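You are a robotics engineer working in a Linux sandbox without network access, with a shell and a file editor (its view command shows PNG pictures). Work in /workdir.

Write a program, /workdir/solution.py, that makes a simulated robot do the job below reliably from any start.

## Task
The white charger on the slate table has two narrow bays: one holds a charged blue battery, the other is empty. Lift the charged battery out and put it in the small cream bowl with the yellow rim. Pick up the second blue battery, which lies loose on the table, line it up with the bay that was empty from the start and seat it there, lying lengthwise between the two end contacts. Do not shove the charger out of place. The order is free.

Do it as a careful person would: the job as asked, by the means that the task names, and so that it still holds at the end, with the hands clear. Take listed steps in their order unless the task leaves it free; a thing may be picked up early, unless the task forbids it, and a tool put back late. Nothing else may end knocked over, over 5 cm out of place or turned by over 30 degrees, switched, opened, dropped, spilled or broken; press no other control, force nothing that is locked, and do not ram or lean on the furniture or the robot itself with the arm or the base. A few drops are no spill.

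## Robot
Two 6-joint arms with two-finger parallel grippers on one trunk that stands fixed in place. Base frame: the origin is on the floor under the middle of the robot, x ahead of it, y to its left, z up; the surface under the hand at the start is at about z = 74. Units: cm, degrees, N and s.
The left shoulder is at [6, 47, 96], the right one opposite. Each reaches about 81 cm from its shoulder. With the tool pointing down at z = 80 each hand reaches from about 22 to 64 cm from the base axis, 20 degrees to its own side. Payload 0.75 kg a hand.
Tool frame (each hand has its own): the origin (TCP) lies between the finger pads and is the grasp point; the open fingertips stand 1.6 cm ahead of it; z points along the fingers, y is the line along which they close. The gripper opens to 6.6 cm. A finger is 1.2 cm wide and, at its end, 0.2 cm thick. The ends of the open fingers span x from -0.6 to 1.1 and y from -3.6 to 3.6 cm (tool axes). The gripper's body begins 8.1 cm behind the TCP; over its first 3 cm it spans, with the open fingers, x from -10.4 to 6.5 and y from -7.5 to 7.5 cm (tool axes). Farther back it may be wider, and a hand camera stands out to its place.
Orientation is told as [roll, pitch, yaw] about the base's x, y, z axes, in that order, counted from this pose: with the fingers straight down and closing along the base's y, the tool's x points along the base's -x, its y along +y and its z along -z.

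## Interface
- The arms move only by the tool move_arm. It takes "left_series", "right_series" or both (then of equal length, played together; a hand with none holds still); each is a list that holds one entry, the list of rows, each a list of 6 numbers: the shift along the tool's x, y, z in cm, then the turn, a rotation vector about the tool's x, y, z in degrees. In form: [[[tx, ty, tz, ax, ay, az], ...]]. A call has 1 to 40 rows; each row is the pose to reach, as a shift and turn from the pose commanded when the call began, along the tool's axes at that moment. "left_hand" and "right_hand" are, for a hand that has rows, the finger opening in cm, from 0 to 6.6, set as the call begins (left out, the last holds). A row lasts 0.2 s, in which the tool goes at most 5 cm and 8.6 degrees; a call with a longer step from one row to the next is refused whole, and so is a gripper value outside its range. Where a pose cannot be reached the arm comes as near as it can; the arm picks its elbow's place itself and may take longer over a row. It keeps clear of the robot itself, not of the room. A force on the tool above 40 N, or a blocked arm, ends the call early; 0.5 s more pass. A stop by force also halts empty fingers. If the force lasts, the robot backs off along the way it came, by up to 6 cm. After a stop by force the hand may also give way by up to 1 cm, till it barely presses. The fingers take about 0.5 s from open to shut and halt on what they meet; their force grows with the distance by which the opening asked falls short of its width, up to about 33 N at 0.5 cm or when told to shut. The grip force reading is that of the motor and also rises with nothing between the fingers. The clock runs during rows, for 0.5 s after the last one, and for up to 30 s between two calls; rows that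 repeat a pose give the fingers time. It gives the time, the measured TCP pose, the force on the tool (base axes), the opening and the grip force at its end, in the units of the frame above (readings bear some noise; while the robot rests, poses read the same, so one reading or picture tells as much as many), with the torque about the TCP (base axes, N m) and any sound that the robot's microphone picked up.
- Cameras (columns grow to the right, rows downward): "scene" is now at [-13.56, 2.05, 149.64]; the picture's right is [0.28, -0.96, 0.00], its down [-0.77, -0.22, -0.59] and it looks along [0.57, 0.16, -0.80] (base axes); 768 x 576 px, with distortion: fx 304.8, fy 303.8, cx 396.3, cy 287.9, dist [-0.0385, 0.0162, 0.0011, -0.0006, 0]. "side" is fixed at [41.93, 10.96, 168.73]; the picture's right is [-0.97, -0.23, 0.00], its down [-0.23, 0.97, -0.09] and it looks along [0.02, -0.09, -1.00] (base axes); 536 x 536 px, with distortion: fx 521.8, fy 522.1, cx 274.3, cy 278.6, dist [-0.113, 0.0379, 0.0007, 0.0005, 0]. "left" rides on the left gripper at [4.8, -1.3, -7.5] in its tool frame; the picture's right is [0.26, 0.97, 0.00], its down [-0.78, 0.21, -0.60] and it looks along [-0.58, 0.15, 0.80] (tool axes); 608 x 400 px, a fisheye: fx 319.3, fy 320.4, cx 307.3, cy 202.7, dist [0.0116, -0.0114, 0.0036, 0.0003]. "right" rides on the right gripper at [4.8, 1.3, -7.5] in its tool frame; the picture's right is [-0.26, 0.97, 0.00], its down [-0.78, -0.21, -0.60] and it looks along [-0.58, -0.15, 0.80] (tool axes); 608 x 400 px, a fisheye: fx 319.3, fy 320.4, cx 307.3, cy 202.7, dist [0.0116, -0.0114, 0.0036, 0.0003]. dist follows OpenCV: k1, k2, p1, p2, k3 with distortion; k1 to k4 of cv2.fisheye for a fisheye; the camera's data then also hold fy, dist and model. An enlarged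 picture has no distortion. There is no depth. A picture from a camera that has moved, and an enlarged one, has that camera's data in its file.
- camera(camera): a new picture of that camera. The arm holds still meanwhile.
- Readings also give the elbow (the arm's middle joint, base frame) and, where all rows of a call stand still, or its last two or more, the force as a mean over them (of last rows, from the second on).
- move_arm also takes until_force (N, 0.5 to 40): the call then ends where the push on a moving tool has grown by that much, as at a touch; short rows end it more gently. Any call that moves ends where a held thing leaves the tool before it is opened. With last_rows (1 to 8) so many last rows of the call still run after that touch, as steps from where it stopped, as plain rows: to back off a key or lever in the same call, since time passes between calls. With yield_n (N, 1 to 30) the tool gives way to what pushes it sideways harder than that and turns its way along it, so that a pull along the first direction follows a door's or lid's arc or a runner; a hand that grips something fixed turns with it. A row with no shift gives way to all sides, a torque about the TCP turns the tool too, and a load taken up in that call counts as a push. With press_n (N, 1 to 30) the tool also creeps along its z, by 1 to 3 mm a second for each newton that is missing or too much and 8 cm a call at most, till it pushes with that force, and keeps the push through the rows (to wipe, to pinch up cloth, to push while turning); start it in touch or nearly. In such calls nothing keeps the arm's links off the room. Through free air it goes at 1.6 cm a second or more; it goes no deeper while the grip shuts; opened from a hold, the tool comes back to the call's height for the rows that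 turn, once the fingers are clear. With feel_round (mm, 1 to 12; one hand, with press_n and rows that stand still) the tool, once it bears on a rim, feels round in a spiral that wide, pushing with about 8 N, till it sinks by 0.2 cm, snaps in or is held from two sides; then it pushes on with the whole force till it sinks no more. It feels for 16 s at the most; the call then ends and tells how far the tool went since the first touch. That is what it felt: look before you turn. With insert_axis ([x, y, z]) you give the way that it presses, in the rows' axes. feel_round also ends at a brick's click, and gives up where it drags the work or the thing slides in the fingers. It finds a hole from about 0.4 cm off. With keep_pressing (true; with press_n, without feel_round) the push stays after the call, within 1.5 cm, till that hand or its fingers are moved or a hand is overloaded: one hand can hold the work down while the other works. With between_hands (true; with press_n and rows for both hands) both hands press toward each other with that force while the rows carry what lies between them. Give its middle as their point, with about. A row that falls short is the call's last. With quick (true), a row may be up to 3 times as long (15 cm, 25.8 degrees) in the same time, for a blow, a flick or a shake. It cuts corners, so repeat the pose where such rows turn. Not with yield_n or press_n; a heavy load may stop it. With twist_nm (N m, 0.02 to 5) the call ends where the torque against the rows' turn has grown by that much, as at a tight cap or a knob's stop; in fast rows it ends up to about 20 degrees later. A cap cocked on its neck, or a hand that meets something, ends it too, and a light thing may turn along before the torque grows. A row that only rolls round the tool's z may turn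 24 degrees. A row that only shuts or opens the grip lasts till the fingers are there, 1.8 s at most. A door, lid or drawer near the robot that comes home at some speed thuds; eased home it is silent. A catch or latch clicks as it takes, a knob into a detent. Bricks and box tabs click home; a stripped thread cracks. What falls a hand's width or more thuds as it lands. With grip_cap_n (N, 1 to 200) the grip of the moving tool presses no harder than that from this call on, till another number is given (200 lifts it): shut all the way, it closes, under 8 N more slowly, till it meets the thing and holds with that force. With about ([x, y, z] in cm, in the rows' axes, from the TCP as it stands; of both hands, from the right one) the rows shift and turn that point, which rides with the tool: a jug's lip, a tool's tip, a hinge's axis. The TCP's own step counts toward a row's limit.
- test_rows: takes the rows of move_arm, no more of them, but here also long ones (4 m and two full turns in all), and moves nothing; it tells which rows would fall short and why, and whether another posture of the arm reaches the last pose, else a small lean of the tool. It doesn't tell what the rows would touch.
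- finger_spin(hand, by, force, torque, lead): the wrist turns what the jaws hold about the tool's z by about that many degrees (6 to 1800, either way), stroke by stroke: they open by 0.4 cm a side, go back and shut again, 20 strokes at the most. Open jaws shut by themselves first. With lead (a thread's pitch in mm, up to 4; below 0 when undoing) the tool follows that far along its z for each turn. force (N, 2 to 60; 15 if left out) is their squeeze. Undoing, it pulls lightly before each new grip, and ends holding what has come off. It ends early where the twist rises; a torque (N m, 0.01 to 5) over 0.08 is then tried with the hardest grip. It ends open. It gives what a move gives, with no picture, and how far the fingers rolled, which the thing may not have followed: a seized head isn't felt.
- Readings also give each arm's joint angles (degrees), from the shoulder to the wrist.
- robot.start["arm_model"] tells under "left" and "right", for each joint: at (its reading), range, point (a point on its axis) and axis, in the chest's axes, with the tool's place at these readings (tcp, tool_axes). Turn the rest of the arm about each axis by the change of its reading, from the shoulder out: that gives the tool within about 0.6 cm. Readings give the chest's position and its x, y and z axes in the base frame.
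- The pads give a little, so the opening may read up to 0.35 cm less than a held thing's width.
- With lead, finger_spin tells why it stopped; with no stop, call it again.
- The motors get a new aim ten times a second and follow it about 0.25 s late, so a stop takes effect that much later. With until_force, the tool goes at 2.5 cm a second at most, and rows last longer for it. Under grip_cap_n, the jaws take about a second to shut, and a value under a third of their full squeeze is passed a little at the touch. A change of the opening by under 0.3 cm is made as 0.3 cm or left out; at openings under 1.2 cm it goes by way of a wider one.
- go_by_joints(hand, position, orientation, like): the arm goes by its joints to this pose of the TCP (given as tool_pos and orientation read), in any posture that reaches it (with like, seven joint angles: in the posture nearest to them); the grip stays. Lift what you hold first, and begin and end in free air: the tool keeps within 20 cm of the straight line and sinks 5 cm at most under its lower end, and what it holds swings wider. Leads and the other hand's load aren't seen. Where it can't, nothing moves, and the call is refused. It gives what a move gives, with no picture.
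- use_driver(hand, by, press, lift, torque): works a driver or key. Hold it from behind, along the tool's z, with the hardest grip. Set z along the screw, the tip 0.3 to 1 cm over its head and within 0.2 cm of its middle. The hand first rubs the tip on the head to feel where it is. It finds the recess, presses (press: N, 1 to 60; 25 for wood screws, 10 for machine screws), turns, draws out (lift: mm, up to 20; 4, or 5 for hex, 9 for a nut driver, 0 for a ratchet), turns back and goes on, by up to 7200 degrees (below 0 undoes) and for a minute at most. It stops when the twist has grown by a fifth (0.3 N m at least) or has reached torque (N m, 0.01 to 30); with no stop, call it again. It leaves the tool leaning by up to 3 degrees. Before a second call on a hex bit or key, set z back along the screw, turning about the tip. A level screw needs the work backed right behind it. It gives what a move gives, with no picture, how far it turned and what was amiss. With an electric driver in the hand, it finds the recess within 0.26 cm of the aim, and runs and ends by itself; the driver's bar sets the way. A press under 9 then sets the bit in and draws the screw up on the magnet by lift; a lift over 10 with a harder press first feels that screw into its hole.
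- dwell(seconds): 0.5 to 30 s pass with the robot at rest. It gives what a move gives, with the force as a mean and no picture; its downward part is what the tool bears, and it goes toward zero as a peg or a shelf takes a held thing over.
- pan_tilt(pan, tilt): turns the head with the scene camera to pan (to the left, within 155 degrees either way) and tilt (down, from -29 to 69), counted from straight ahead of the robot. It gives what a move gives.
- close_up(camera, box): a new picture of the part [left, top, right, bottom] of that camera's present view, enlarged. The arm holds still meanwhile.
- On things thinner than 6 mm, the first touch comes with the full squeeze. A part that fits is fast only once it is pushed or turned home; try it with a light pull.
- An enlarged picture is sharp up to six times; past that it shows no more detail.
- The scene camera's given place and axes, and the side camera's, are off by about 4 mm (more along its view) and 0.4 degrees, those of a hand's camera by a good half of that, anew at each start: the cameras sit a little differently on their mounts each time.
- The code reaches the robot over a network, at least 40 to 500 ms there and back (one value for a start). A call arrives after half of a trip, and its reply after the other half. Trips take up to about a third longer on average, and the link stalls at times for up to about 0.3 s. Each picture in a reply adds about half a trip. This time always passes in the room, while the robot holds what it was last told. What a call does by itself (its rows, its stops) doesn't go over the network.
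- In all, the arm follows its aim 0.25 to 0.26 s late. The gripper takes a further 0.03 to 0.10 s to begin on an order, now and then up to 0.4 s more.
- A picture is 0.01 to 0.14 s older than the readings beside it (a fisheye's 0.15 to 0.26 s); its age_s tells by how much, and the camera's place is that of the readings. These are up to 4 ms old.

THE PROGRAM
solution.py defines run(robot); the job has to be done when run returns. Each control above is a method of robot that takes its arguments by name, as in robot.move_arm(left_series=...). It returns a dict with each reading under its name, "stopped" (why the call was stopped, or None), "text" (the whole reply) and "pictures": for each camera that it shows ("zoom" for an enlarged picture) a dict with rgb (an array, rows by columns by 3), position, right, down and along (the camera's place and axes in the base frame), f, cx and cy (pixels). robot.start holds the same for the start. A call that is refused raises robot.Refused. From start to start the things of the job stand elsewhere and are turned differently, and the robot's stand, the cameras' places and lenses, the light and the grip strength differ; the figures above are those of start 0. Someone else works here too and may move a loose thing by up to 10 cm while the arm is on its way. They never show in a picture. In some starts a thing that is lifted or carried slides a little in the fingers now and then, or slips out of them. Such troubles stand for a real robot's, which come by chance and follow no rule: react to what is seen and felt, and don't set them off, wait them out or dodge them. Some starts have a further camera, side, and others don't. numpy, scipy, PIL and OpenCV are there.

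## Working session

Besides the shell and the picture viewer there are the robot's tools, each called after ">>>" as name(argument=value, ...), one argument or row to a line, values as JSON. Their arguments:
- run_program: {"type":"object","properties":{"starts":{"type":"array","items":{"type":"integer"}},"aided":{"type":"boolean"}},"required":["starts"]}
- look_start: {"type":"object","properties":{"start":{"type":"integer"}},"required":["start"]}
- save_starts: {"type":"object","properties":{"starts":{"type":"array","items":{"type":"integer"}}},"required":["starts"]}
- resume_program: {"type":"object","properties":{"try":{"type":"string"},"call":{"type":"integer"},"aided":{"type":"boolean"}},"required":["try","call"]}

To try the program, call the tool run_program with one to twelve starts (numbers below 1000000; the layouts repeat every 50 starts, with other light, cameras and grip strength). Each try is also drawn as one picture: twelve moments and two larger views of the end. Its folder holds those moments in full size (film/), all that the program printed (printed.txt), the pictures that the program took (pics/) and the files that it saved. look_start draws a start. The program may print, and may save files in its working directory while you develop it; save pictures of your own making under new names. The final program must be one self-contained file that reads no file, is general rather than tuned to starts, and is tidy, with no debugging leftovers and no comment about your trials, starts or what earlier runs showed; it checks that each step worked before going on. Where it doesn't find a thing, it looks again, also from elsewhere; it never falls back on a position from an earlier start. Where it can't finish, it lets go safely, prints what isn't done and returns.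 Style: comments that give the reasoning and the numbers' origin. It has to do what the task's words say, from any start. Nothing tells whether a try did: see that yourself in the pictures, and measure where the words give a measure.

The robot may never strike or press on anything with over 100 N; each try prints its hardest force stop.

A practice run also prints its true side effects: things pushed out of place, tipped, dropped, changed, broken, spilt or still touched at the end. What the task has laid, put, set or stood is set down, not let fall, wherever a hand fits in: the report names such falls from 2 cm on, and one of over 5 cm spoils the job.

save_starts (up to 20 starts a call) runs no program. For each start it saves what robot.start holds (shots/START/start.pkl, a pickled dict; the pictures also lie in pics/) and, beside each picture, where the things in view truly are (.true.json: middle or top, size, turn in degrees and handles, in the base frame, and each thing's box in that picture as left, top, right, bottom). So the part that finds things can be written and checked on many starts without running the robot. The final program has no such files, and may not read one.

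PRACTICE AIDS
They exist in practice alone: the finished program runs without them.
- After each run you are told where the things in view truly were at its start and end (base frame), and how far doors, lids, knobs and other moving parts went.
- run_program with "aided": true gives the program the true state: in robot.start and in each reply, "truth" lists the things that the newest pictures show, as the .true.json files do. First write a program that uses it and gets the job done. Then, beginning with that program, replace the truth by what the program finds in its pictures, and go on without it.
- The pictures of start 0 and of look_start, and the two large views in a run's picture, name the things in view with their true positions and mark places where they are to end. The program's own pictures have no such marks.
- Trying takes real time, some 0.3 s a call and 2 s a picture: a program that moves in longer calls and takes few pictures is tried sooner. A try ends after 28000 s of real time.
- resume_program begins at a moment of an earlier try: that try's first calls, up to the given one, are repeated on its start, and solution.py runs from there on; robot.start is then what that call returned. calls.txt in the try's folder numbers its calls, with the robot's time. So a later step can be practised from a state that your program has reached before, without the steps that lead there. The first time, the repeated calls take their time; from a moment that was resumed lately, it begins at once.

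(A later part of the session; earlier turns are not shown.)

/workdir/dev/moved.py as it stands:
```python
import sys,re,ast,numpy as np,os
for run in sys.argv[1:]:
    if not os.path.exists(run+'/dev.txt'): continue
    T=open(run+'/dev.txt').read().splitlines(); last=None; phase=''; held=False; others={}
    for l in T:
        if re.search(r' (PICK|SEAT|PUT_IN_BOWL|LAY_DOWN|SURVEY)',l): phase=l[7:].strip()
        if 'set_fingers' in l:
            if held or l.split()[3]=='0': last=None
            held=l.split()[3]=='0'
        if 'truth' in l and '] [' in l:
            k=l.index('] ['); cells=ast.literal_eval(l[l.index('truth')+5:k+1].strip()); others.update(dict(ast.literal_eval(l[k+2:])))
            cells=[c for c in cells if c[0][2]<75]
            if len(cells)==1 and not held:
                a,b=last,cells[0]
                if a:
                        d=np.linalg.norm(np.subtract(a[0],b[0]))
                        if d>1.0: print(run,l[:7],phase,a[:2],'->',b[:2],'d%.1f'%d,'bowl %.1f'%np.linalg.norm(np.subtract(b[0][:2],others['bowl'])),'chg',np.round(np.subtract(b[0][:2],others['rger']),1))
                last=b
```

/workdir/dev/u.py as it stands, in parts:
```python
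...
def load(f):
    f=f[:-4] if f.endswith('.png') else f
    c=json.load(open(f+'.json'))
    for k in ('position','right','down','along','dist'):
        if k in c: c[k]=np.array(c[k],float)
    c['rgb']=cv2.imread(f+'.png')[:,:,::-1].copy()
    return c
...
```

```bash
cd /workdir && grep -n " 22[5-9]\.\| 23[0-2]\." runs/033_start323/calls.txt; sed -n '300,338p' runs/033_start323/dev.txt | grep -v "charger\|cell2\|bowl#\|fit#" | cut -c1-130; cp solution.py /tmp/dev_aslant.py; python3 - <<'E'
import pickle,numpy as np
np.set_printoptions(precision=1,suppress=True,linewidth=200)
d=pickle.load(open('/workdir/runs/033_start323/dev.pkl','rb'))
for m in d['moves']:
    if 226<m[6]<229: print(m[0],m[6],m[7],m[3])
    if 260<m[6]<280: print(m[0],m[6],m[7],'q0',m[1],'goal',m[3][-1],'end',m[5])
E
python3 dev/moved.py runs/0*_start* 2>/dev/null | awk '{for(i=1;i<=NF;i++) if($i ~ /^d[0-9]/) printf "%s ", $i}'
```

```text
100:100 227.1 s move_arm
101:101 227.2 s camera
102:102 227.8 s close_up
103:103 228.8 s move_arm
104:104 229.0 s camera
105:105 231.5 s move_arm
106:106 232.4 s go_by_joints
 260.0 PICK loose right [ 0.41  0.87 -0.29] pitch 17 roll 0 at [30.23 -0.18 74.72] h120.0 t0.0
 260.8   set_fingers right 6.6 -> 6.58 F 0.1 
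 273.0   travel right to [27.13 -0.18 79.47] err [-0.02  0.00  0.00  0.17  0.08 -0.21] q [ 80  39  89 -43  52 103] 
 273.0       truth [([46.3, -7.1, 76.7], -90.0, 9), ([30.8, -0.5, 74.7], 32.0, 63)] [('bowl', [35.7, 17.9]), ('rger', [44.7, -5.0]
 273.0     cells#119 ['[30.64 -0.33 74.72] h120.0 t0.0 L0.94']
 273.0       truth [([46.3, -7.1, 76.7], -90.0, 9), ([30.8, -0.5, 74.7], 32.0, 63)] [('bowl', [35.7, 17.9]), ('rger', [44.7, -5.0]
 277.8   move right err [-0.03  0.25  0.15  0.69  0.10  0.07] 
 277.8       truth [([46.3, -7.1, 76.7], -90.0, 9), ([30.8, -0.5, 74.7], 32.0, 63)] [('bowl', [35.7, 17.9]), ('rger', [44.7, -5.0]
 280.3   move right err [ 0.03  0.18  0.27  0.35 -0.06  0.02] 
 280.3       truth [([46.3, -7.1, 76.7], -90.0, 9), ([30.8, -0.5, 74.7], 32.0, 63)] [('bowl', [35.7, 17.9]), ('rger', [44.7, -5.0]
 282.2   inch right W err [-0.01  0.02  0.00 -0.21  0.14  0.05] dz 1.86 F [ 1.20  0.40 -2.00] 
 284.7   inch right S err [-0.06  0.05  0.00 -0.12  0.13  0.00] dz 0.22 F [-0.20  1.60  6.00] 
 284.7       truth [([46.3, -7.1, 76.7], -90.0, 9), ([30.8, -0.5, 74.7], 32.0, 63)] [('bowl', [35.7, 17.9]), ('rger', [44.7, -5.0]
 286.6   inch right S err [-0.17  0.03  0.00 -0.01  0.33  1.49] dz -0.07 F [-2.20 -9.80  6.30] 
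 286.6       truth [([46.3, -7.1, 76.7], -90.0, 9), ([30.8, -0.5, 74.7], 32.0, 63)] [('bowl', [35.7, 17.9]), ('rger', [44.7, -5.0]
 289.9   inch right SW err [-0.04 -0.03 -0.05  1.16 -0.26 -0.16] dz -0.05 F [ 2.20  4.70 -8.90] 
 291.8   inch right S err [-0.06  0.01  0.00  1.37 -0.32 -0.50] dz 0.04 F [-1.40 -1.30  5.50] 
 291.8       truth [([46.3, -7.1, 76.7], -90.0, 9), ([30.8, -0.5, 74.7], 32.0, 63)] [('bowl', [35.7, 17.9]), ('rger', [44.7, -5.0]
 293.5   set_fingers right 0 -> 1.27 F 33.1 
 296.6   inch right SW err [-0.04  0.01 -0.05 -0.15  0.35 -0.12] dz -0.05 F [  4.50  12.70 -11.40] 
 296.6       truth [([46.3, -7.1, 76.7], -90.0, 9), ([30.1, -0.5, 76.8], 91.0, 67)] [('bowl', [35.7, 17.9]), ('rger', [44.7, -5.0]
 296.6   check_hold held [ 0.53 -0.09 -0.46] axis [ 0.83 -0.02 -0.56] open 1.27 
 296.6 LAY_DOWN loose right
right 227.1 228.8 [[ 79.3  39.1  88.7 -43.5  51.3 103. ]
 [ 78.8  39.5  88.7 -44.   50.5 103. ]
 [ 78.2  39.8  88.6 -44.5  49.7 103.1]
 [ 77.7  40.1  88.5 -44.9  48.9 103.2]
 [ 77.2  40.4  88.5 -45.4  48.1 103.2]
 [ 76.7  40.8  88.4 -45.8  47.4 103.3]
 [ 76.3  41.   88.3 -46.2  46.8 103.3]
 [ 75.9  41.3  88.2 -46.5  46.3 103.4]
 [ 75.5  41.5  88.1 -46.8  45.8 103.4]
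 [ 75.3  41.7  88.1 -47.   45.4 103.5]
 [ 75.   41.9  88.  -47.2  45.1 103.5]
 [ 74.9  42.   87.9 -47.4  44.9 103.5]
 [ 74.8  42.1  87.9 -47.5  44.7 103.5]
 [ 74.8  42.1  87.9 -47.5  44.7 103.5]]
right 260.8 273.0 q0 [ 19.2  17.5  94.6  36.8  58.8 -91.2] goal [ 79.7  38.9  88.6 -43.1  52.4 102.6] end [ 79.7  38.8  88.7 -43.   52.3 102.9]
right 273.0 277.8 q0 [ 79.7  38.8  88.7 -43.   52.3 102.9] goal [ 74.7  42.2  87.6 -47.4  44.9 103.4] end [ 74.8  42.   87.5 -47.3  44.6 103.6]
right 277.8 280.3 q0 [ 74.8  42.   87.5 -47.3  44.6 103.6] goal [ 74.8  43.5  87.3 -47.5  45.3 103.1] end [ 74.8  43.4  87.1 -47.5  45.2 103.1]
d5.1 d10.0 d9.0 d10.0 d8.7 d9.0 d9.2 d8.1 d5.4 d7.6 d8.7 d9.4 d8.1 d9.2 d9.4 d5.5 d8.9 d6.3 d8.4 d9.5 
```

```bash
cd /workdir && ls && ls dev runs | head -120 && wc -l src/*.py && md5sum solution.py dev/final_v3.py
```

```text
dev
lst.py
pics
runs
shots
solution.py
src
start0
dev:
a.png
an1.py
an2.py
an3.py
an4.py
aslant.py
b.png
base.py
bat.py
build.py
cat.py
chg.pkl
chg.py
crowd.py
drop.py
ed.py
exp.py
final_v1.py
final_v2.py
final_v3.py
fing.py
fitcore.py
giveup.py
grips.py
kin.py
m2.py
m_scene.png
m_side.png
mont.py
moved.py
plot.py
probe3.py
probe4.py
rep.py
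rows.pkl
show.py
src_v1
src_v10
src_v2
src_v3
src_v4
src_v5
src_v6
src_v7
src_v8
src_v9
sumd.py
sumr.py
t_adj.py
t_bowl.py
t_cam.py
t_cover.py
t_el.py
t_far.py
t_far2.py
t_fc.py
t_fing.py
t_g.py
t_gap.py
t_lag.py
t_mv.py
t_mvd.py
t_odd.py
t_pk.py
t_plan.py
t_scene.py
t_sink.py
t_sol.py
t_st.py
t_tilt.py
t_watch.py
trace.py
u.py

runs:
003_start0
004_start3
005_start1
005_start9
006_start1
006_start9
007_start7
008_start7
009_start7
010_start7
011_start7
012_start0
012_start1
012_start2
012_start3
012_start4
012_start5
012_start6
012_start8
013_start0
014_start0
014_start13
014_start14
014_start17
014_start18
014_start2
014_start4
014_start8
015_start10
015_start11
015_start12
015_start15
015_start16
015_start19
015_start20
015_start21
015_start22
015_start23
015_start24
015_start9
016_start15
016_start16
016_start22
016_start25
  145 src/a_head.py
  487 src/b_vision.py
  255 src/c_arm.py
  694 src/d_job.py
 1581 total
731ed782d334d46ab51eb83a05439f44  solution.py
acc7a0e3f035a9de0941ad10ab0da049  dev/final_v3.py
```

```bash
cd /workdir && cat src/a_head.py src/d_job.py
```

```text
"""Swap the batteries ("cells") of a two-bay charger.

The head camera finds charger, bowl and cells to about a centimetre. All finer work
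is done with the hand cameras, by fitting 3-D outlines of the known things to the
edges in a picture. The charged cell goes to the bowl first, so that two cells never
crowd the charger. Then one hand seats the loose cell while the other hand's camera
watches from the side. Where no one grip suits both ends of a way, the cell is laid
on the table and taken up anew. Every step is checked and, if need be, redone.

Units are cm and degrees. A pose is a 4 x 4 matrix in the base frame.
"""
import contextlib
import itertools

import cv2
import numpy as np
from scipy.ndimage import correlate1d, maximum_filter1d
from scipy.spatial import ConvexHull
from scipy.spatial.transform import Rotation

# ---- Sizes of the things, measured in enlarged pictures -----------------------------
TABLE_Z = 74.0                      # given with the robot
WORK_AREA = ((18, 76), (-48, 38))   # x and y range of the table that the arms can serve
DECK_X, DECK_Z = 18.0, 84.0         # front edge and top of the robot's own deck

# Cell frame: origin in the middle, x from the white end to the blue end.
CELL_R, CELL_HALF, BAND_X = 0.715, 2.45, -1.15

# Charger frame: origin in the middle of the top face, x from the display to the bays.
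CHARGER_HALF, CHARGER_H, EDGE_R = (5.85, 5.0), 2.0, 0.62
DISPLAY_X, DISPLAY_Y = (-4.85, -2.85), 2.25
LAMP_X, LAMP_Y, LAMP_R, LAMP_H = -3.85, 3.6, 0.39, 0.09
BAY_X, BAY_Y = 1.55, 2.2
BAY_HALF = (2.65, 0.85)             # inside: a cell has 0.2 of play each way lengthwise
WALL, RAIL_H, CONTACT_H = 0.3, 0.5, 1.2
CORD_H = 8.0                        # the cord arches this high behind the charger

BOWL_R, BOWL_H, BOWL_FLOOR = 7.4, 5.6, 0.5

# Hand frame: the tool's axes, with the origin midway between the fingers' ends.
TIP_IN_TOOL = (0.3, 0.0, 1.6)
TIP_HALF, TIP_THICK = 0.51, 0.16
WIDE_OPEN = 6.6
PLAY = 0.8                          # how much wider than a cell the fingers open to pass it

EX, EY, EZ = np.eye(3)
DOWN = np.diag([-1.0, 1.0, -1.0])   # tool axes at orientation [0, 0, 0]


class Trouble(Exception):
    """A step did not work. The job looks afresh and tries again."""


# ---- Geometry -----------------------------------------------------------------------
def unit(v):
    return v / (np.linalg.norm(v, axis=-1, keepdims=True) + 1e-12)


def turn(rotvec):
    return cv2.Rodrigues(np.radians(np.asarray(rotvec, float)))[0]


def rotvec_of(rotation):
    return Rotation.from_matrix(rotation).as_rotvec(degrees=True)


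def wrap(angle):
    return (angle + 180) % 360 - 180


def heading(v):
    return np.degrees(np.arctan2(v[1], v[0]))


def frame(rotation=np.eye(3), place=(0, 0, 0)):
    pose = np.eye(4)
    pose[:3, :3], pose[:3, 3] = rotation, place
    return pose


def level(place, yaw):
    return frame(turn(EZ * yaw), place)


def inv(pose):
    return frame(pose[:3, :3].T, -pose[:3, :3].T @ pose[:3, 3])


def apply(pose, points):
    return np.asarray(points, float) @ pose[:3, :3].T + pose[:3, 3]


def shifted(pose, shift):
    return frame(pose[:3, :3], pose[:3, 3] + shift)


def nudged(pose, change):
    """The pose shifted by change[:3] and turned about its own origin by change[3:]."""
    return frame(turn(change[3:]) @ pose[:3, :3], pose[:3, 3] + change[:3])


def change_between(pose, goal):
    """The change for which nudged(pose, change) is the goal."""
    return np.r_[goal[:3, 3] - pose[:3, 3], rotvec_of(goal[:3, :3] @ pose[:3, :3].T)]


def apart(a, b):
    """Distance between two poses as seen from above."""
    return np.linalg.norm(a[:2, 3] - b[:2, 3])


def rolled(cell, roll, up=EZ):
    """The same cell, its frame turned about the axis to stand upright and then by roll."""
    x = cell[:3, 0]
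    y = unit(np.cross(up, x))
    return frame(np.stack([x, y, np.cross(x, y)], 1) @ turn(EX * roll), cell[:3, 3])


def eased(rows):
    """Shares of a way that needs so many rows at full pace, slowing down to its end."""
    return np.sin(np.linspace(0, np.pi / 2, int(1.5 * rows) + 3)[1:])


def corners(*ranges):
    return np.array(list(itertools.product(*ranges)), float)


def solid(points):
    """A convex body, as the planes of its faces."""
    return ConvexHull(points).equations


def unhidden(points, eye, solids):
    """Which points can be seen from the eye, past the solids."""
    seen = np.ones(len(points), bool)
    for planes in solids:
        height = planes[:, :3] @ eye + planes[:, 3]
        slope = (points - eye) @ planes[:, :3].T
        crossing = -height / np.where(np.abs(slope) < 1e-9, 1e-9, slope)
        enters = np.where(slope < 0, crossing, 0).max(1)
        leaves = np.where(slope >= 0, crossing, 1).min(1)
        seen &= np.maximum(enters, 0) >= np.minimum(leaves, 1)
    return seen


# ---- Grips and postures ---------------------------------------------------------------
# Points on the underside of the gripper's body and on its camera.
BODY = np.vstack([corners(np.linspace(-10.7, 6.2, 8), np.linspace(-7.5, 7.5, 7), [-9.7]),
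                  corners((3.5, 6.0), (-2.8, 0, 2.8), [-8.4])])


def finger_backs(hand, opening):
    """Points on the outer sides of the fingers, from halfway up to past their knuckles."""
    sections = ((-1.3, 1.0), 1.25, -2.25), ((-2.05, 1.5), 3.4, -4.5), ((-2.05, 1.5), 3.7, -7)
    return apply(hand, np.vstack([corners(xs, (-opening / 2 - y, opening / 2 + y), [z])
                                  for xs, y, z in sections]))


def finger_ends(hand, opening):
    reach = opening / 2 + TIP_THICK
    return apply(hand, corners((-TIP_HALF, TIP_HALF), (-reach, reach), [0]))


def cell_bottom(cell):
    return apply(cell, corners(np.linspace(-CELL_HALF, CELL_HALF, 3), [0], [0])) - EZ * CELL_R


def extremes(arm, hand):
    """The points of the gripper and its load that would meet something first."""
    opening = arm.reading("opening")
    load = [] if arm.held is None else [cell_bottom(hand @ arm.held)]
    return np.vstack([apply(hand, BODY), finger_backs(hand, opening),
                      finger_ends(hand, opening), *load])


def grip_for(yaw, pitch, along=0):
    """A cell's pose in a hand that leans along it. The lower corner of the fingers' ends
    comes 0.45 past the axis: well round the cell, yet short of the table."""
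    lean = np.sin(np.radians(pitch))
    place = turn(EZ * yaw) @ [0.6 * lean + along, 0, TIP_HALF * abs(lean) - 0.45]
    return inv(frame(leaning(yaw, pitch), place))


def lean_cost(pitch):
    """A slight lean suits the arms best. Past 30 degrees the camera sees a cell almost end on."""
    return ((pitch - 10) / 30) ** 2 + 0.4 * max(pitch - 30, 0)


# Grips as (cost, grip). The odd ones only get a cell onto the open table: off the middle or
# by the ends from a tight spot, and aslant from so far out that the hand has to lean
# straight away from the shoulder, however the cell lies.
GRIPS = [(lean_cost(pitch), grip_for(yaw, pitch))
         for pitch in (*range(5, 46, 5), 0, -10, -20, -30) for yaw in (0, 180)]
OFF_MIDDLE = [(2 + lean_cost(pitch), grip_for(yaw, pitch, along))
              for pitch in (10, 20, 30, 40, -10) for yaw in (0, 180) for along in (-1.3, 1.3)]
BY_ENDS = [(4 + pitch / 10, grip_for(yaw, pitch)) for pitch in (0, 35) for yaw in (90, -90)]
ASLANT = [(pitch / 5 + slant / 30, grip_for(yaw + side * slant, pitch))
          for pitch in (35, 40, 45) for yaw in (0, 180) for slant in (30, 45, 60)
          for side in (1, -1)]
ODD_GRIPS = OFF_MIDDLE + BY_ENDS + ASLANT
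DETOUR, END_FIRST, REVERSED, BRUSHING = 3, 7, 8, 30     # the costs of these drawbacks


def backed(hand, distance):
    return hand @ frame(place=EZ * -distance)


def kept_above(hand, z, opening):
    """The hand, raised as far as it takes to keep its fingers above a height."""
    return shifted(hand, EZ * max(0, z - finger_ends(hand, opening)[:, 2].min()))


def with_rolls(cell, rolls, easy_roll, cost=0):
    """Ways to hold a round cell at one pose, as (cost, cell pose)."""
    return [(cost + (roll / easy_roll) ** 2, rolled(cell, roll)) for roll in rolls]


def set_downs(place, yaw, cost=0):
    """Ways to set a cell down: level or, for one that sits badly in the fingers, end first."""
    ways = []
    for tilt in (0, 15, -15):
        raised = place + EZ * CELL_HALF * abs(np.sin(np.radians(tilt)))
        cell = level(raised, yaw) @ frame(turn(EY * tilt))
        ways += with_rolls(cell, (-12, 0, 12), 17, cost + END_FIRST * (tilt != 0))
    return ways


# ---- The job --------------------------------------------------------------------------
class Job:
    def __init__(self, robot):
        self.robot = robot
        self.setbacks = Trouble, robot.Refused
        self.arms, readings = [], dict(robot.start)
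        self.arms += [Arm(robot, name, readings, self.arms) for name in ("left", "right")]
        self.whole_pictures = dict(robot.start["pictures"])     # for the cameras' data
        self.charger = self.bowl = None
        self.bay = None         # the loose cell's goal, in the charger frame
        self.cells = {"charged": None, "loose": None}       # where they were last seen
        self.bystander = None   # the pose of the cell that is not being handled
        self.missing = set(self.cells)      # the cells that the last survey did not find
        self.false_alarms = []  # spots where a closer look showed no cell
        self.failed_grips = []  # as (arm, grip); others are preferred from then on
        self.round = 0

    def other(self, arm):
        return self.arms[arm is self.arms[0]]

    # -- what stands where
    def on_charger(self, points, margin=0.0):
        local = apply(inv(self.charger), points)
        return (abs(local[..., :2]) < np.add(CHARGER_HALF, margin)).all(-1)

    def ground(self, points, spare=1.5):
        """The height of whatever is under the points, or at most spare to their side."""
        heights = np.full(len(points), CORD_H if self.charger is None or self.bowl is None else 0.0)
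        if self.bowl is not None:
            r = np.linalg.norm(points[:, :2] - self.bowl[:2, 3], axis=1)
            wall = BOWL_FLOOR + (BOWL_H - BOWL_FLOOR) * np.minimum(r / (BOWL_R - 1), 1) ** 2
            heights = np.maximum(heights, wall * (r < BOWL_R + spare))
        if self.charger is not None:
            heights = np.maximum(heights, (CHARGER_H + CONTACT_H) * self.on_charger(points, spare))
        if self.bystander is not None:
            r = np.linalg.norm(points[:, :2] - self.bystander[:2, 3], axis=1)
            top = self.bystander[2, 3] + CELL_R - TABLE_Z
            heights = np.maximum(heights, top * (r < CELL_HALF + spare))
        return np.where(points[:, 0] < DECK_X + max(spare, 0.5), DECK_Z, TABLE_Z + heights)

    def clearance(self, points, spare=1.5):
        return (points[:, 2] - self.ground(points, spare)).min()

    def behind_charger(self, points):
        """Where the cord may be."""
        x, y, _ = apply(inv(self.charger), points).T
        return (x > CHARGER_HALF[0]) & (x < 25) & (abs(y) < 8)

    def bay_of(self, cell):
        """The pose of the bay, in the charger frame, in which the cell is seated, or None."""
        local = inv(self.charger) @ cell
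        bay = level([BAY_X, np.copysign(BAY_Y, local[1, 3]), CELL_R], 0)
        # The ends have 0.3 of play sideways. Resting on a contact lifts one by 1.2.
        straight = (abs(local[1:3, 0]) * 2 * CELL_HALF < 0.6).all()
        inside = (abs(local[:3, 3] - bay[:3, 3]) < [0.4, 0.35, 0.28]).all()
        return bay if straight and inside else None

    def in_bowl(self, cell):
        """In the bowl a cell rolls to the middle. One further out lies under the rim."""
        return apart(cell, self.bowl) < 0.6 * BOWL_R

    def done(self, name):
        if name in self.missing:
            return False
        if name == "charged":
            return self.in_bowl(self.cells[name])
        bay = self.bay_of(self.cells[name])
        return bay is not None and apart(bay, self.bay) < 1

    # -- getting about
    def travel(self, arm, goal, margin=4.0, pace=3.0):
        """Rise to a margin above all that is on the way, cross over and come down."""
        start, first, last = arm.hand, arm.joints, arm.joints_for(goal)
        if last is None:
            raise Trouble(f"the {arm.name} arm cannot reach its goal")
        way = goal[:3, 3] - start[:3, 3]
        rows = max(np.linalg.norm(way) / pace, abs(last - first).max() / (2.4 * pace))
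        if rows < 0.5:
            return arm.move(goal)
        path, lifts = [], []
        for share in [0, *eased(rows)]:
            # Turning as the joints would keeps the roll joint within its range.
            hand = frame(arm.hand_at(first + (last - first) * share)[:3, :3],
                         start[:3, 3] + way * share)
            points = extremes(arm, hand)
            room = self.clearance(points)
            if self.charger is not None:
                over_cord = points[self.behind_charger(points), 2] - TABLE_Z - CORD_H + margin
                room = min([room, *over_cord])
            path.append(hand)
            lifts.append(max(0, margin - room))
        lifts = maximum_filter1d(lifts, 5)      # the arm cuts corners by a row or two
        lifts = np.minimum(np.maximum.accumulate(lifts), np.maximum.accumulate(lifts[::-1])[::-1])
        hands, height = [], 0
        for hand, lift in zip(path, lifts):
            steps = int(abs(lift - height) / pace) + 1
            hands += [shifted(hand, EZ * z) for z in np.linspace(height, lift, steps + 1)[1:]]
            height = lift
        arm.follow(hands + [shifted(goal, EZ * height * (1 - share))
                            for share in eased(height / 1.0) if height])

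    def bring(self, arm, cell):
        """Carry the held cell to a pose, and low, in case it slips. One that falls on the
        charger's edges rolls far, so the way leads round the charger's front and crosses
        its top lengthwise only."""
        stops = [arm.hand @ arm.held, cell]
        way = np.linspace(stops[0][:3, 3], cell[:3, 3], 20)
        if apart(*stops) > 2.5 and self.on_charger(way, CELL_HALF).any():
            front = -CHARGER_HALF[0] - CELL_HALF - 1.8
            backs = [min(front - (inv(self.charger) @ stop)[0, 3], 0) for stop in stops]
            stops[1:1] = [shifted(stop, self.charger[:3, 0] * back)
                          for stop, back in zip(stops, backs) if back < -1]
        for start, stop in zip(stops, stops[1:]):
            hand = stop @ inv(arm.held)
            if stop is cell or arm.strain(hand) < np.inf:
                # Heights are best known at the charger, where the hand takes its bearings.
                close = self.on_charger(np.array([start, stop])[:, :3, 3]).any()
                self.travel(arm, hand, *((0.9, 1.2) if close else (1.8, 1.8)))

    def park(self, *arms):
        """High and to the side, out of the way of the other arm and of the head camera.
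        To keep the arms apart, one is always parked while the other gets about; they
< truncated lines 350-544 >
...cells look alike. At first the charged one is the one in a bay; later each
        is the one nearer to where it was last seen or held."""
        if self.bay is None:
            bays = [self.bay_of(cell) for cell in cells]
            if len(cells) < 2 or bays[0] is None or bays[1] is not None:
                raise Trouble("there is not one cell in a bay and one on the table")
            self.bay = level(bays[0][:3, 3] * [1, -1, 1],
                             180 * (cells[0][:3, 0] @ self.charger[:3, 0] < 0))
            names = "charged", "loose"
        else:
            names = min(itertools.permutations(self.cells, len(cells)), key=lambda names: sum(
                apart(self.cells[name], cell) for name, cell in zip(names, cells)))
        self.cells.update(zip(names, cells))
        self.missing = set(self.cells) - set(names)

    def cell_near(self, arm, expected, radius=0):
        """The exact pose of the cell that is expected here, or at most radius away."""
        view, guesses, on_charger = self.look(arm), [expected], self.on_charger(expected[:3, 3])
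        if radius:
            found = find_cells(view, around(expected[:3, 3], radius + 4), expected[2, 3])
            guesses = [cell for cell in sorted(found, key=lambda cell: apart(cell, expected))
                       if not self.on_charger(cell[:3, 3])
                       and apart(cell, self.bystander) > 2.5] + guesses
        for guess in guesses:
            cell = refind_cell(view, guess, on_charger, radius > 0)
            if cell is not None and apart(cell, expected) < radius + 2:
                return cell
        if on_charger:      # measured from both sides, and the charger gives the bearings
            return expected
        raise Trouble("the cell is not where it was expected")

    def check_hold(self, arm):
        """Measure how the cell sits in the fingers, where it may have slid or swung."""
        if not arm.holds():
            raise Trouble("the cell is not in the fingers")
        view = self.look(arm)
        changes = corners(np.arange(-1.5, 1.6, 0.25), [0], (-0.4, 0, 0.4),
                          [0], range(-30, 31, 6), [0])
        cell = fit_cell(view, arm.hand @ arm.held, changes, [0.5, 0.1, 0.4, 0.01, 8, 2])
        if cell is not None:
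            arm.note_hold(cell)
        return view

    def watch(self, arm):
        """The held cell's pose in the charger frame. Its own hand looks along it, the
        other hand across it, and both take their bearings from the charger. As one camera
        alone may misjudge the distance, the fit also starts from the hold known before."""
        before = arm.held
        across, along = self.inspect(self.other(arm)), self.check_hold(arm)
        across.solids = self.solids()
        fits = [fit([along, across], cell_outline, arm.hand @ held,
                    [0.3, 0.2, 0.3, 0.01, 4, 2], 0.25) for held in (arm.held, before)]
        cell, hits, in_sight = max(fits, key=lambda result: result[1])
        if hits < 0.4 * in_sight:
            raise Trouble("the held cell cannot be made out")
        arm.note_hold(cell)
        return inv(self.charger) @ cell

    # -- where a cell may go, as lists of (cost, cell pose)
    def final_goals(self, name):
        """The bowl's middle, or the bay: the same way round as the charged cell lay."""
        if name == "charged":
            place = self.bowl[:3, 3] + EZ * (BOWL_FLOOR + CELL_R)
            return [goal for yaw in range(0, 360, 20) for goal in set_downs(place, yaw)]
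        return [goal for yaw, cost in ((0, 0), (180, REVERSED)) for goal in with_rolls(
            self.charger @ self.bay @ level([0, 0, 0], yaw), range(-20, 21, 5), 10, cost)]

    def table_goals(self, name):
        """Free spots that both arms reach, rated by how well the cell can go on from there."""
        spots = [spot for spot in corners(range(30, 43, 2), range(-14, 15, 2), [TABLE_Z + CELL_R])
                 if self.ground(spot + 5 * unit(corners((-1, 0, 1), (-1, 0, 1), [0]))).max()
                 == TABLE_Z]
        spots.sort(key=lambda spot: max(np.linalg.norm(spot - arm.points[1]) for arm in self.arms))
        final, goals = self.final_goals(name), []
        ways_on = sorted(((cost + self.cheapest(arm, grip, final)[0], arm, grip)
                          for cost, grip in GRIPS for arm in self.arms),
                         key=lambda way: way[0])[:10]
        for spot, yaw in itertools.product(spots[:5], range(0, 360, 30)):
            cell, best = level(spot, yaw), BRUSHING
            for cost, arm, grip in ways_on:
                if cost < best:
                    best = min(best, cost + self.cheapest(arm, grip, self.picks(cell, grip))[0])
            goals += set_downs(spot, yaw, DETOUR + best)
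        return goals

    def picks(self, cell, grip):
        if skew(grip):      # to be turned, a cell needs a level grip and a flat table
            return [] if self.on_charger(cell[:3, 3], CELL_HALF) else with_rolls(cell, [0], 1)
        if not self.on_charger(cell[:3, 3]):
            return with_rolls(cell, range(-25, 26, 5), 12)
        # Down between the rails, the lower finger of a rolled hand meets its rail too soon.
        most = 6 if cell[2, 3] < self.charger[2, 3] + RAIL_H + 0.5 else 20
        return with_rolls(cell, range(-most, most + 1, 2), most / 2.4)

    def plan(self, cell, goals, grips):
        """The cost of the best way from the cell to a goal, and its arm, grip and roll."""
        best = np.inf, None
        for (grip_cost, grip), arm in itertools.product(grips, self.arms):
            cost, pick = self.cheapest(arm, grip, self.picks(cell, grip))
            cost += grip_cost + 0.5 * sum(arm is a and grip is g for a, g in self.failed_grips)
            if cost < best[0]:
                cost += self.cheapest(arm, grip, goals)[0]
            if cost < best[0]:
                best = cost, (arm, grip, rotvec_of(rolled(cell, 0)[:3, :3].T @ pick[:3, :3])[0])
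        return best

    # -- handling
    def pick(self, name, arm, grip, roll):
        """Close in on the cell, looking anew at each step. False if things have moved."""
        expected = self.cells[name]
        in_bay = self.on_charger(expected[:3, 3])
        play = 0.47 if in_bay else PLAY     # 0.47 puts the fingers over the rails' middles
        opening = opening_for(grip, play)

        def hand_at(cell):
            floor = self.charger[2, 3] + RAIL_H if in_bay else cell[2, 3] - CELL_R
            return kept_above(rolled(cell, roll) @ inv(grip), floor, opening)

        arm.set_fingers(opening)
        self.travel(arm, backed(hand_at(expected), 6))
        try:
            cell = self.cell_near(arm, expected, 0 if in_bay else 11)
        except Trouble:
            self.false_alarms.append(expected)
            raise
        self.cells[name] = cell
        turned = cell[:3, 0] @ expected[:3, 0] < np.cos(np.radians(10))
        if self.bowl_has_moved() or turned or apart(cell, expected) > 2.5:
            return False
        for height in (2.8, 1.7):           # the fingers pass the cell's top at about 1.1
            arm.move(arm.above(hand_at(cell), height))
            cell = self.cell_near(arm, cell)
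        arm.line_up(hand_at(cell), 0.3, 0.07)
        # The rails leave only 0.2 of the cell's lower half, and so does the table to a rolled
        # hand. Then the fingers are to rest on them, with a newton or so.
        press = 0.2 if in_bay or abs(roll) > 12 else 0.05
        for _ in range(4):
            arm.inch(shifted(hand_at(cell), EZ * -press), SHOULDER)
            with contextlib.suppress(Trouble):      # glare may hide it; the grip will tell
                cell = self.cell_near(arm, cell)
            if not arm.is_above(hand_at(cell), 0.6, play / 2 - 0.04):
                arm.inch(arm.above(hand_at(cell), 0.7))
                arm.line_up(hand_at(cell), 0.3, 0.07)
            elif arm.hand[2, 3] - hand_at(cell)[2, 3] < 0.07:
                break
        arm.note_hold(rolled(cell, 0) @ level([0, 0, 0], skew(grip)))
        arm.held[1, 3] = 0      # the fingers centre it
        arm.set_fingers(0)
        if not arm.holds():
            raise Trouble("the fingers did not shut on the cell")
        arm.inch(shifted(arm.hand, EZ * 2.2))
        self.check_hold(arm)
        return True

    def release(self, arm):
        """Open just wide enough to come free, and rise."""
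        cell = arm.hand @ arm.held
        arm.loosen()
        arm.inch(shifted(arm.hand, EZ * 4))
        return cell

    def seat(self, name, arm):
        """Line the cell up above the contacts, lower it between them and let go."""
        goal = inv(self.charger) @ self.goal_for(arm, self.final_goals(name))

        def hand_for(height):
            return shifted(self.charger @ goal, EZ * height) @ inv(arm.held)

        self.bring(arm, hand_for(CONTACT_H + 1.5) @ arm.held)
        highest = 0     # it may sink once it has been lined up, and on only if it gains
        for _ in range(12):
            ends = cell_bottom(self.watch(arm))[:, 2]
            if ends.max() < CONTACT_H - 0.15 and np.ptp(ends) < 0.6:
                break           # both ends are down between the contacts
            entry = hand_for(CONTACT_H - 0.3)
            free = np.ptp(ends) < 0.3 and ends.min() < highest
            if free and arm.is_above(entry, 0.08 if ends.max() > CONTACT_H else 0.15, 0.2):
                # Fingers that open on the rails would drag the charger along.
                floor = self.charger[2, 3] + RAIL_H + 0.3
                clear = kept_above(hand_for(0.1), floor, 2 * CELL_R + PLAY)
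                arm.inch(arm.above(entry, min(clear[2, 3] - entry[2, 3], -0.1)), SHOULDER)
                highest = ends.min() - 0.05
                continue
            if not free or ends.min() < CONTACT_H + 0.3:
                arm.move(arm.above(entry, 1.3), pace=0.3)
            arm.line_up(entry, 0.05, 0.12)
            highest = CONTACT_H + 1.4
        else:
            raise Trouble("the cell does not go into the bay")
        self.cells[name] = self.release(arm)

    def put_in_bowl(self, name, arm):
        """Sink in steps and look at each, as the bowl may be moved until the last moment."""
        def goal_at(height):
            return shifted(self.goal_for(arm, self.final_goals(name)), EZ * height)

        for height in (BOWL_H + 1.5, BOWL_H - 1.5):
            self.bring(arm, goal_at(height))
            view = self.check_hold(arm)
            view.solids.append(cell_solid(arm.hand @ arm.held))
            bowl = find_bowl(view, around(self.bowl[:3, 3], 12))
            if bowl is None:
                raise Trouble("the bowl is not where it was")
            self.bowl = bowl
        self.bring(arm, goal_at(0.1))
        self.cells[name] = self.release(arm)
        self.cells[name] = self.cell_near(arm, self.cells[name], 4)

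    def lay_down(self, name, arm, goals):
        """Set the cell on the table. The soft arm allows aiming 0.2 too low, to be sure."""
        goal = self.goal_for(arm, self.table_goals(name) if self.bowl_has_moved() else goals)
        self.bring(arm, shifted(goal, EZ * 1.8))
        self.check_hold(arm)
        arm.move(shifted(goal, EZ * -0.2) @ inv(arm.held), pace=0.4)
        self.cells[name] = self.release(arm)
        self.cells[name] = self.cell_near(arm, self.cells[name], 4)

    def carry(self, name):
        """Take a cell to its goal, and return True, or else to a handier spot."""
        cell, spots = self.cells[name], self.table_goals(name)
        direct = self.plan(cell, self.final_goals(name), GRIPS)
        detour = self.plan(cell, spots, GRIPS + ODD_GRIPS)
        plan = direct[1] if direct[0] < detour[0] else detour[1]
        if plan is None:
            raise Trouble(f"the {name} cell is out of reach")
        arm = plan[0]
        self.park(self.other(arm))
        try:
            if not self.pick(name, *plan):
                return False
            if plan is detour[1]:
                self.lay_down(name, arm, spots)
                return False
            (self.seat if name == "loose" else self.put_in_bowl)(name, arm)
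            return True
        except self.setbacks:
            self.failed_grips.append(plan[:2])
            self.let_go(name, arm)
            raise

    def let_go(self, name, arm):
        """After trouble: never drop a cell that is still held. Lay it on a free spot of the
        table or, failing that, on whatever is right below it."""
        if arm.holds():
            with contextlib.suppress(*self.setbacks):
                arm.move(shifted(arm.hand, EZ * 2))
                arm.settle_aim()
                self.park(self.other(arm))
                self.lay_down(name, arm, self.table_goals(name))
        if arm.holds():
            with contextlib.suppress(*self.setbacks):
                room = self.clearance(extremes(arm, arm.hand), spare=0.3)
                arm.move(shifted(arm.hand, EZ * -max(room, 0)), pace=0.4)
        if arm.held is not None:
            self.cells[name] = arm.hand @ arm.held
            arm.loosen()

    # -- the whole job
    def prepare(self):
        self.robot.pan_tilt(pan=0, tilt=52)     # at the middle of the work area
        self.whole_pictures.update(self.robot.camera(camera="scene")["pictures"])
        for arm in self.arms:
            with contextlib.suppress(*self.setbacks):   # at worst, the given place serves
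                if arm.reading("opening") < WIDE_OPEN - 0.1:
                    arm.set_fingers(WIDE_OPEN)
                if not arm.calibrate_camera():
                    self.park(arm)                      # for another background
                    arm.calibrate_camera()

    def work(self):
        """One round: look at everything, then do what is left. True if nothing was."""
        self.survey()
        left = [name for name in self.cells if not self.done(name) and name not in self.missing]
        for name in left:
            self.bystander, = (cell for other, cell in self.cells.items() if other != name)
            if not any(self.carry(name) for _ in range(5)):
                raise Trouble(f"the {name} cell does not get to its goal")
        if self.missing:
            raise Trouble(f"the {min(self.missing)} cell is nowhere to be seen")
        return not left


def run(robot):
    job = Job(robot)
    job.prepare()
    for job.round in range(12):     # one to do the job, one to check it, the rest for mishaps
        try:
            if job.work():
                break
        except job.setbacks as trouble:
            print(f"Looking again: {trouble}.")
    for arm in job.arms:
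        with contextlib.suppress(*job.setbacks):
            job.park(arm)
    for name, goal in (("loose", "seated in the empty bay"), ("charged", "in the bowl")):
        print(f"{'Done' if job.done(name) else 'NOT DONE'}: the {name} cell {goal}.")
```

```bash
cd /workdir && sed -n 200,402p src/d_job.py
```

```text
                self.travel(arm, hand, *((0.9, 1.2) if close else (1.8, 1.8)))

    def park(self, *arms):
        """High and to the side, out of the way of the other arm and of the head camera.
        To keep the arms apart, one is always parked while the other gets about; they
        only meet at the charger, each from its own side."""
        for arm in arms:
            spot = frame(DOWN, [36, 36 * arm.side, 104])
            if abs(change_between(arm.hand, spot)).max() > 6:
                self.travel(arm, spot)
            arm.settle_aim()

    def tightness(self, hand, opening):
        """The cost of little room beside the fingers. They may, at worst, brush a thing."""
        backs = finger_backs(hand, opening)
        for spare, cost in (1.5, 0), (1.1, 0.3), (0.7, 1.2), (0.3, 3), (-0.6, BRUSHING):
            if self.clearance(backs, spare) > 0.3:
                return cost
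        return np.inf

    def meets_contact(self, hand, grip):
        """Whether the last centimetre of a finger, open or shut, comes close to a contact."""
        sections = ((-0.6, 0, 0.6), 0.45, 0), ((-0.85, 0, 0.7), 0.85, -0.9)
        points = np.vstack([corners(xs, span(grip) / 2 + np.array([0, y]), [z]) * [1, s, 1]
                            for xs, y, z in sections for s in (1, -1)])
        x, y, z = apply(inv(self.charger) @ hand, points).T
        return ((abs(abs(x - BAY_X) - BAY_HALF[0] - WALL / 2) < WALL / 2 + 0.3)
                & (abs(abs(y) - BAY_Y) < BAY_HALF[1] + 0.15) & (z < CONTACT_H + 0.2)).any()

    def cheapest(self, arm, held, goals):
        """Of the (cost, cell pose) goals, the best one for this arm and grip."""
        best = np.inf, None
        for cost, cell in sorted(goals, key=lambda goal: goal[0]):
            if cost >= best[0]:
                break
            hand = cell @ inv(held)
            room = self.clearance(apply(hand, BODY))
            cost += max(0, 1 - room / 3) if room > 0.7 else np.inf
            if not self.on_charger(cell[:3, 3]):
                cost += self.tightness(hand, opening_for(held))
            elif self.meets_contact(hand, held):
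                continue
            elif hand[:3, 0] @ self.charger[:3, 0] > 0:
                cost += 4       # the camera would miss the display, its best landmark
            for height, weight in (0, 1), (5, 0.5):
                if cost < best[0]:
                    cost += weight * arm.strain(shifted(hand, EZ * height))
            best = min(best, (cost, cell), key=lambda goal: goal[0])
        return best

    def goal_for(self, arm, goals):
        goal = self.cheapest(arm, arm.held, goals)[1]
        if goal is None:
            raise Trouble("the cell cannot be put down the way it is held")
        return goal

    # -- looking
    def overview(self, camera):
        """The work area, enlarged from one of the fixed cameras."""
        whole = View(self.whole_pictures[camera])
        box = whole.box_round(corners(*WORK_AREA, (TABLE_Z, TABLE_Z + BOWL_H)), square=False)
        return View(self.robot.close_up(camera=camera, box=box)["pictures"]["zoom"])

    def overviews(self):
        """Views of the table: from the fixed cameras, then from the hands, high up."""
        for camera in ("scene", "side"):
            if camera in self.whole_pictures:
                self.park(*self.arms)
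                yield self.overview(camera)
        # Between them, these posts (x, y, yaw) cover one arm's half of the work area.
        posts = (28, 26, 0), (30, 6, 0), (46, 14, -40), (54, 28, -20), (46, 22, -130)
        for arm, (x, y, yaw) in itertools.product(self.arms, posts):
            self.park(self.other(arm))
            self.travel(arm, frame(leaning(yaw * arm.side, 0), [x, y * arm.side, 94]))
            yield arm.look()

    def bowl_has_moved(self):
        """A glance with the head camera. If an arm hides the bowl, nothing is learnt."""
        bowl = find_bowl(self.overview("scene"), around(self.bowl[:3, 3], 12))
        if bowl is None or apart(bowl, self.bowl) < 2:
            return False
        self.bowl = bowl
        return True

    def solids(self, bowl=True):
        """What may block a camera's sight. The bowl does so only when seen from the side."""
        return (self.arms[0].solids() + self.arms[1].solids() + bay_solids(self.charger)
                + ([bowl_solid(self.bowl)] if bowl else []))

    def take_bearings(self, arm, view, search=False):
        """Fit the charger in a hand's view. That tells where the hand truly is or, if
        this is known already and the difference is large, where the charger has gone."""
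        seen = None
        if arm.calibrated:
            view.solids = self.solids() + [cell_solid(a.hand @ a.held) for a in self.arms
                                           if a.held is not None]
            seen = track_charger(view, self.charger)
        if seen is None and search:
            view.solids = arm.solids() + [bowl_solid(self.bowl)]
            seen = find_charger(view, around(self.charger[:3, 3], 20))
        if seen is not None and not arm.calibrated:
            if (abs(change_between(seen, self.charger)) > [5, 5, 5, 12, 12, 12]).any():
                seen = None     # twice what the joints' errors can explain
        if seen is not None:
            if arm.calibrated and apart(seen, self.charger) > 1.2:
                self.charger_is_at(seen[:3, 3], heading(seen[:3, 0]))
            arm.correct(seen, self.charger)
            arm.calibrated = True
        view.pose, view.solids = arm.hand @ arm.camera, self.solids()
        return seen is not None

    def charger_is_at(self, place, yaw):
        charger = level([*place[:2], TABLE_Z + CHARGER_H], yaw)
        for name, cell in self.cells.items():
            if cell is not None and self.on_charger(cell[:3, 3]):
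                self.cells[name] = charger @ inv(self.charger) @ cell
        self.charger = charger

    def look(self, arm):
        view = arm.look()
        if self.on_charger(arm.hand[:3, 3], 1):
            self.take_bearings(arm, view)
        view.solids = self.solids(bowl=False)
        return view

    def inspect(self, arm):
        """An enlarged view of the charger from the arm's side, with bearings taken."""
        middle, posts = apply(self.charger, [BAY_X / 2, 0, 0]), []
        slant = (0, 0, 15, -15)[self.round % 4]     # what keeps failing may work from elsewhere
        for across, off_square in itertools.product((90, -90), range(-45, 46, 15)):
            # From 42 degrees up, the sight passes under the other gripper's body, and
            # from 34 cm away, the fingers stay some 6 cm clear of it.
            yaw = heading(self.charger[:3, 0]) + across + off_square
            rotation = leaning(yaw, 33)
            eye = middle + turn(EZ * yaw) @ [-25.3, 0, 22.8]
            post = frame(rotation, eye - rotation @ arm.camera[:3, 3])
            posts.append((arm.strain(post) + ((off_square - slant) / 15) ** 2, post))
        cost, post = min(posts, key=lambda option: option[0])
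        if cost == np.inf:
            raise Trouble(f"the {arm.name} camera cannot get a view of the charger")
        if abs(change_between(arm.hand, post)).max() > 6:
            self.travel(arm, post)
        # Uncalibrated, the camera may be 6 degrees off, which is 3.5 cm at this distance.
        for spare in (1 if arm.calibrated else 4.5, 10):
            half_x, half_y = np.add(CHARGER_HALF, spare)
            box = corners((-half_x, half_x), (-half_y, half_y), (0, 3))
            view = arm.look(apply(self.charger, box))
            if self.take_bearings(arm, view, search=True):
                return view
        raise Trouble("the charger is not where it was")

    def cells_on_charger(self):
        """Seen from both sides: a cell that has slipped may lie aslant on rails or
        contacts, or lean from the charger's edge down to the table."""
        self.park(*self.arms)
        views = [self.inspect(arm) for arm in self.arms]
        heights = self.charger[2, 3] + CELL_R + np.r_[-CHARGER_H, -1, 0:CONTACT_H:4j]
        cells = find_cells_in_depth(views, around(self.charger[:3, 3], 9), heights)
        return [cell for cell in cells if cell[2, 3] > TABLE_Z + CELL_R + 0.4]

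    def cells_elsewhere(self, view):
        """The cells on the table or in the bowl. From afar, a glint may pass for one."""
        for cell in find_cells(view, WORK_AREA, TABLE_Z + CELL_R):
            if self.on_charger(along_sight(view, cell[:3, 3], cell[2, 3] + CHARGER_H)):
                continue
            if self.in_bowl(cell):
                cell[:3, 3] = along_sight(view, cell[:3, 3], cell[2, 3] + BOWL_FLOOR)
            if view.lens.get("model") == "fisheye":
                if refind_cell(view, cell, either_way=True) is not None:
                    yield cell
            elif all(apart(cell, spot) > 2 for spot in self.false_alarms):
                yield cell

    def survey(self):
        """Find everything afresh, with more and more views until it is found."""
        for_charger, for_bowl, for_cells = itertools.tee(self.overviews(), 3)
        for view in for_charger:
            seen = find_charger(view, WORK_AREA)
            if seen is not None:    # a picture tells direction better than distance
                top = along_sight(view, seen[:3, 3], TABLE_Z + CHARGER_H)
                self.charger_is_at(top, heading(seen[:3, 0]))
                break
        else:
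            raise Trouble("the charger is nowhere to be seen")
        for view in for_bowl:
            bowl = find_bowl(view, WORK_AREA)
            if bowl is not None:
                self.bowl = bowl
                break
        else:
            raise Trouble("the bowl is nowhere to be seen")
        cells = self.cells_on_charger()
        while len(cells) < 2 and (view := next(for_cells, None)):
            for cell in self.cells_elsewhere(view):
                if all(apart(cell, other) > 3 for other in cells):
                    cells.append(cell)
        self.tell_apart(cells[:2])

    def tell_apart(self, cells):
        """The cells look alike. At first the charged one is the one in a bay; later each
        is the one nearer to where it was last seen or held."""
        if self.bay is None:
            bays = [self.bay_of(cell) for cell in cells]
```

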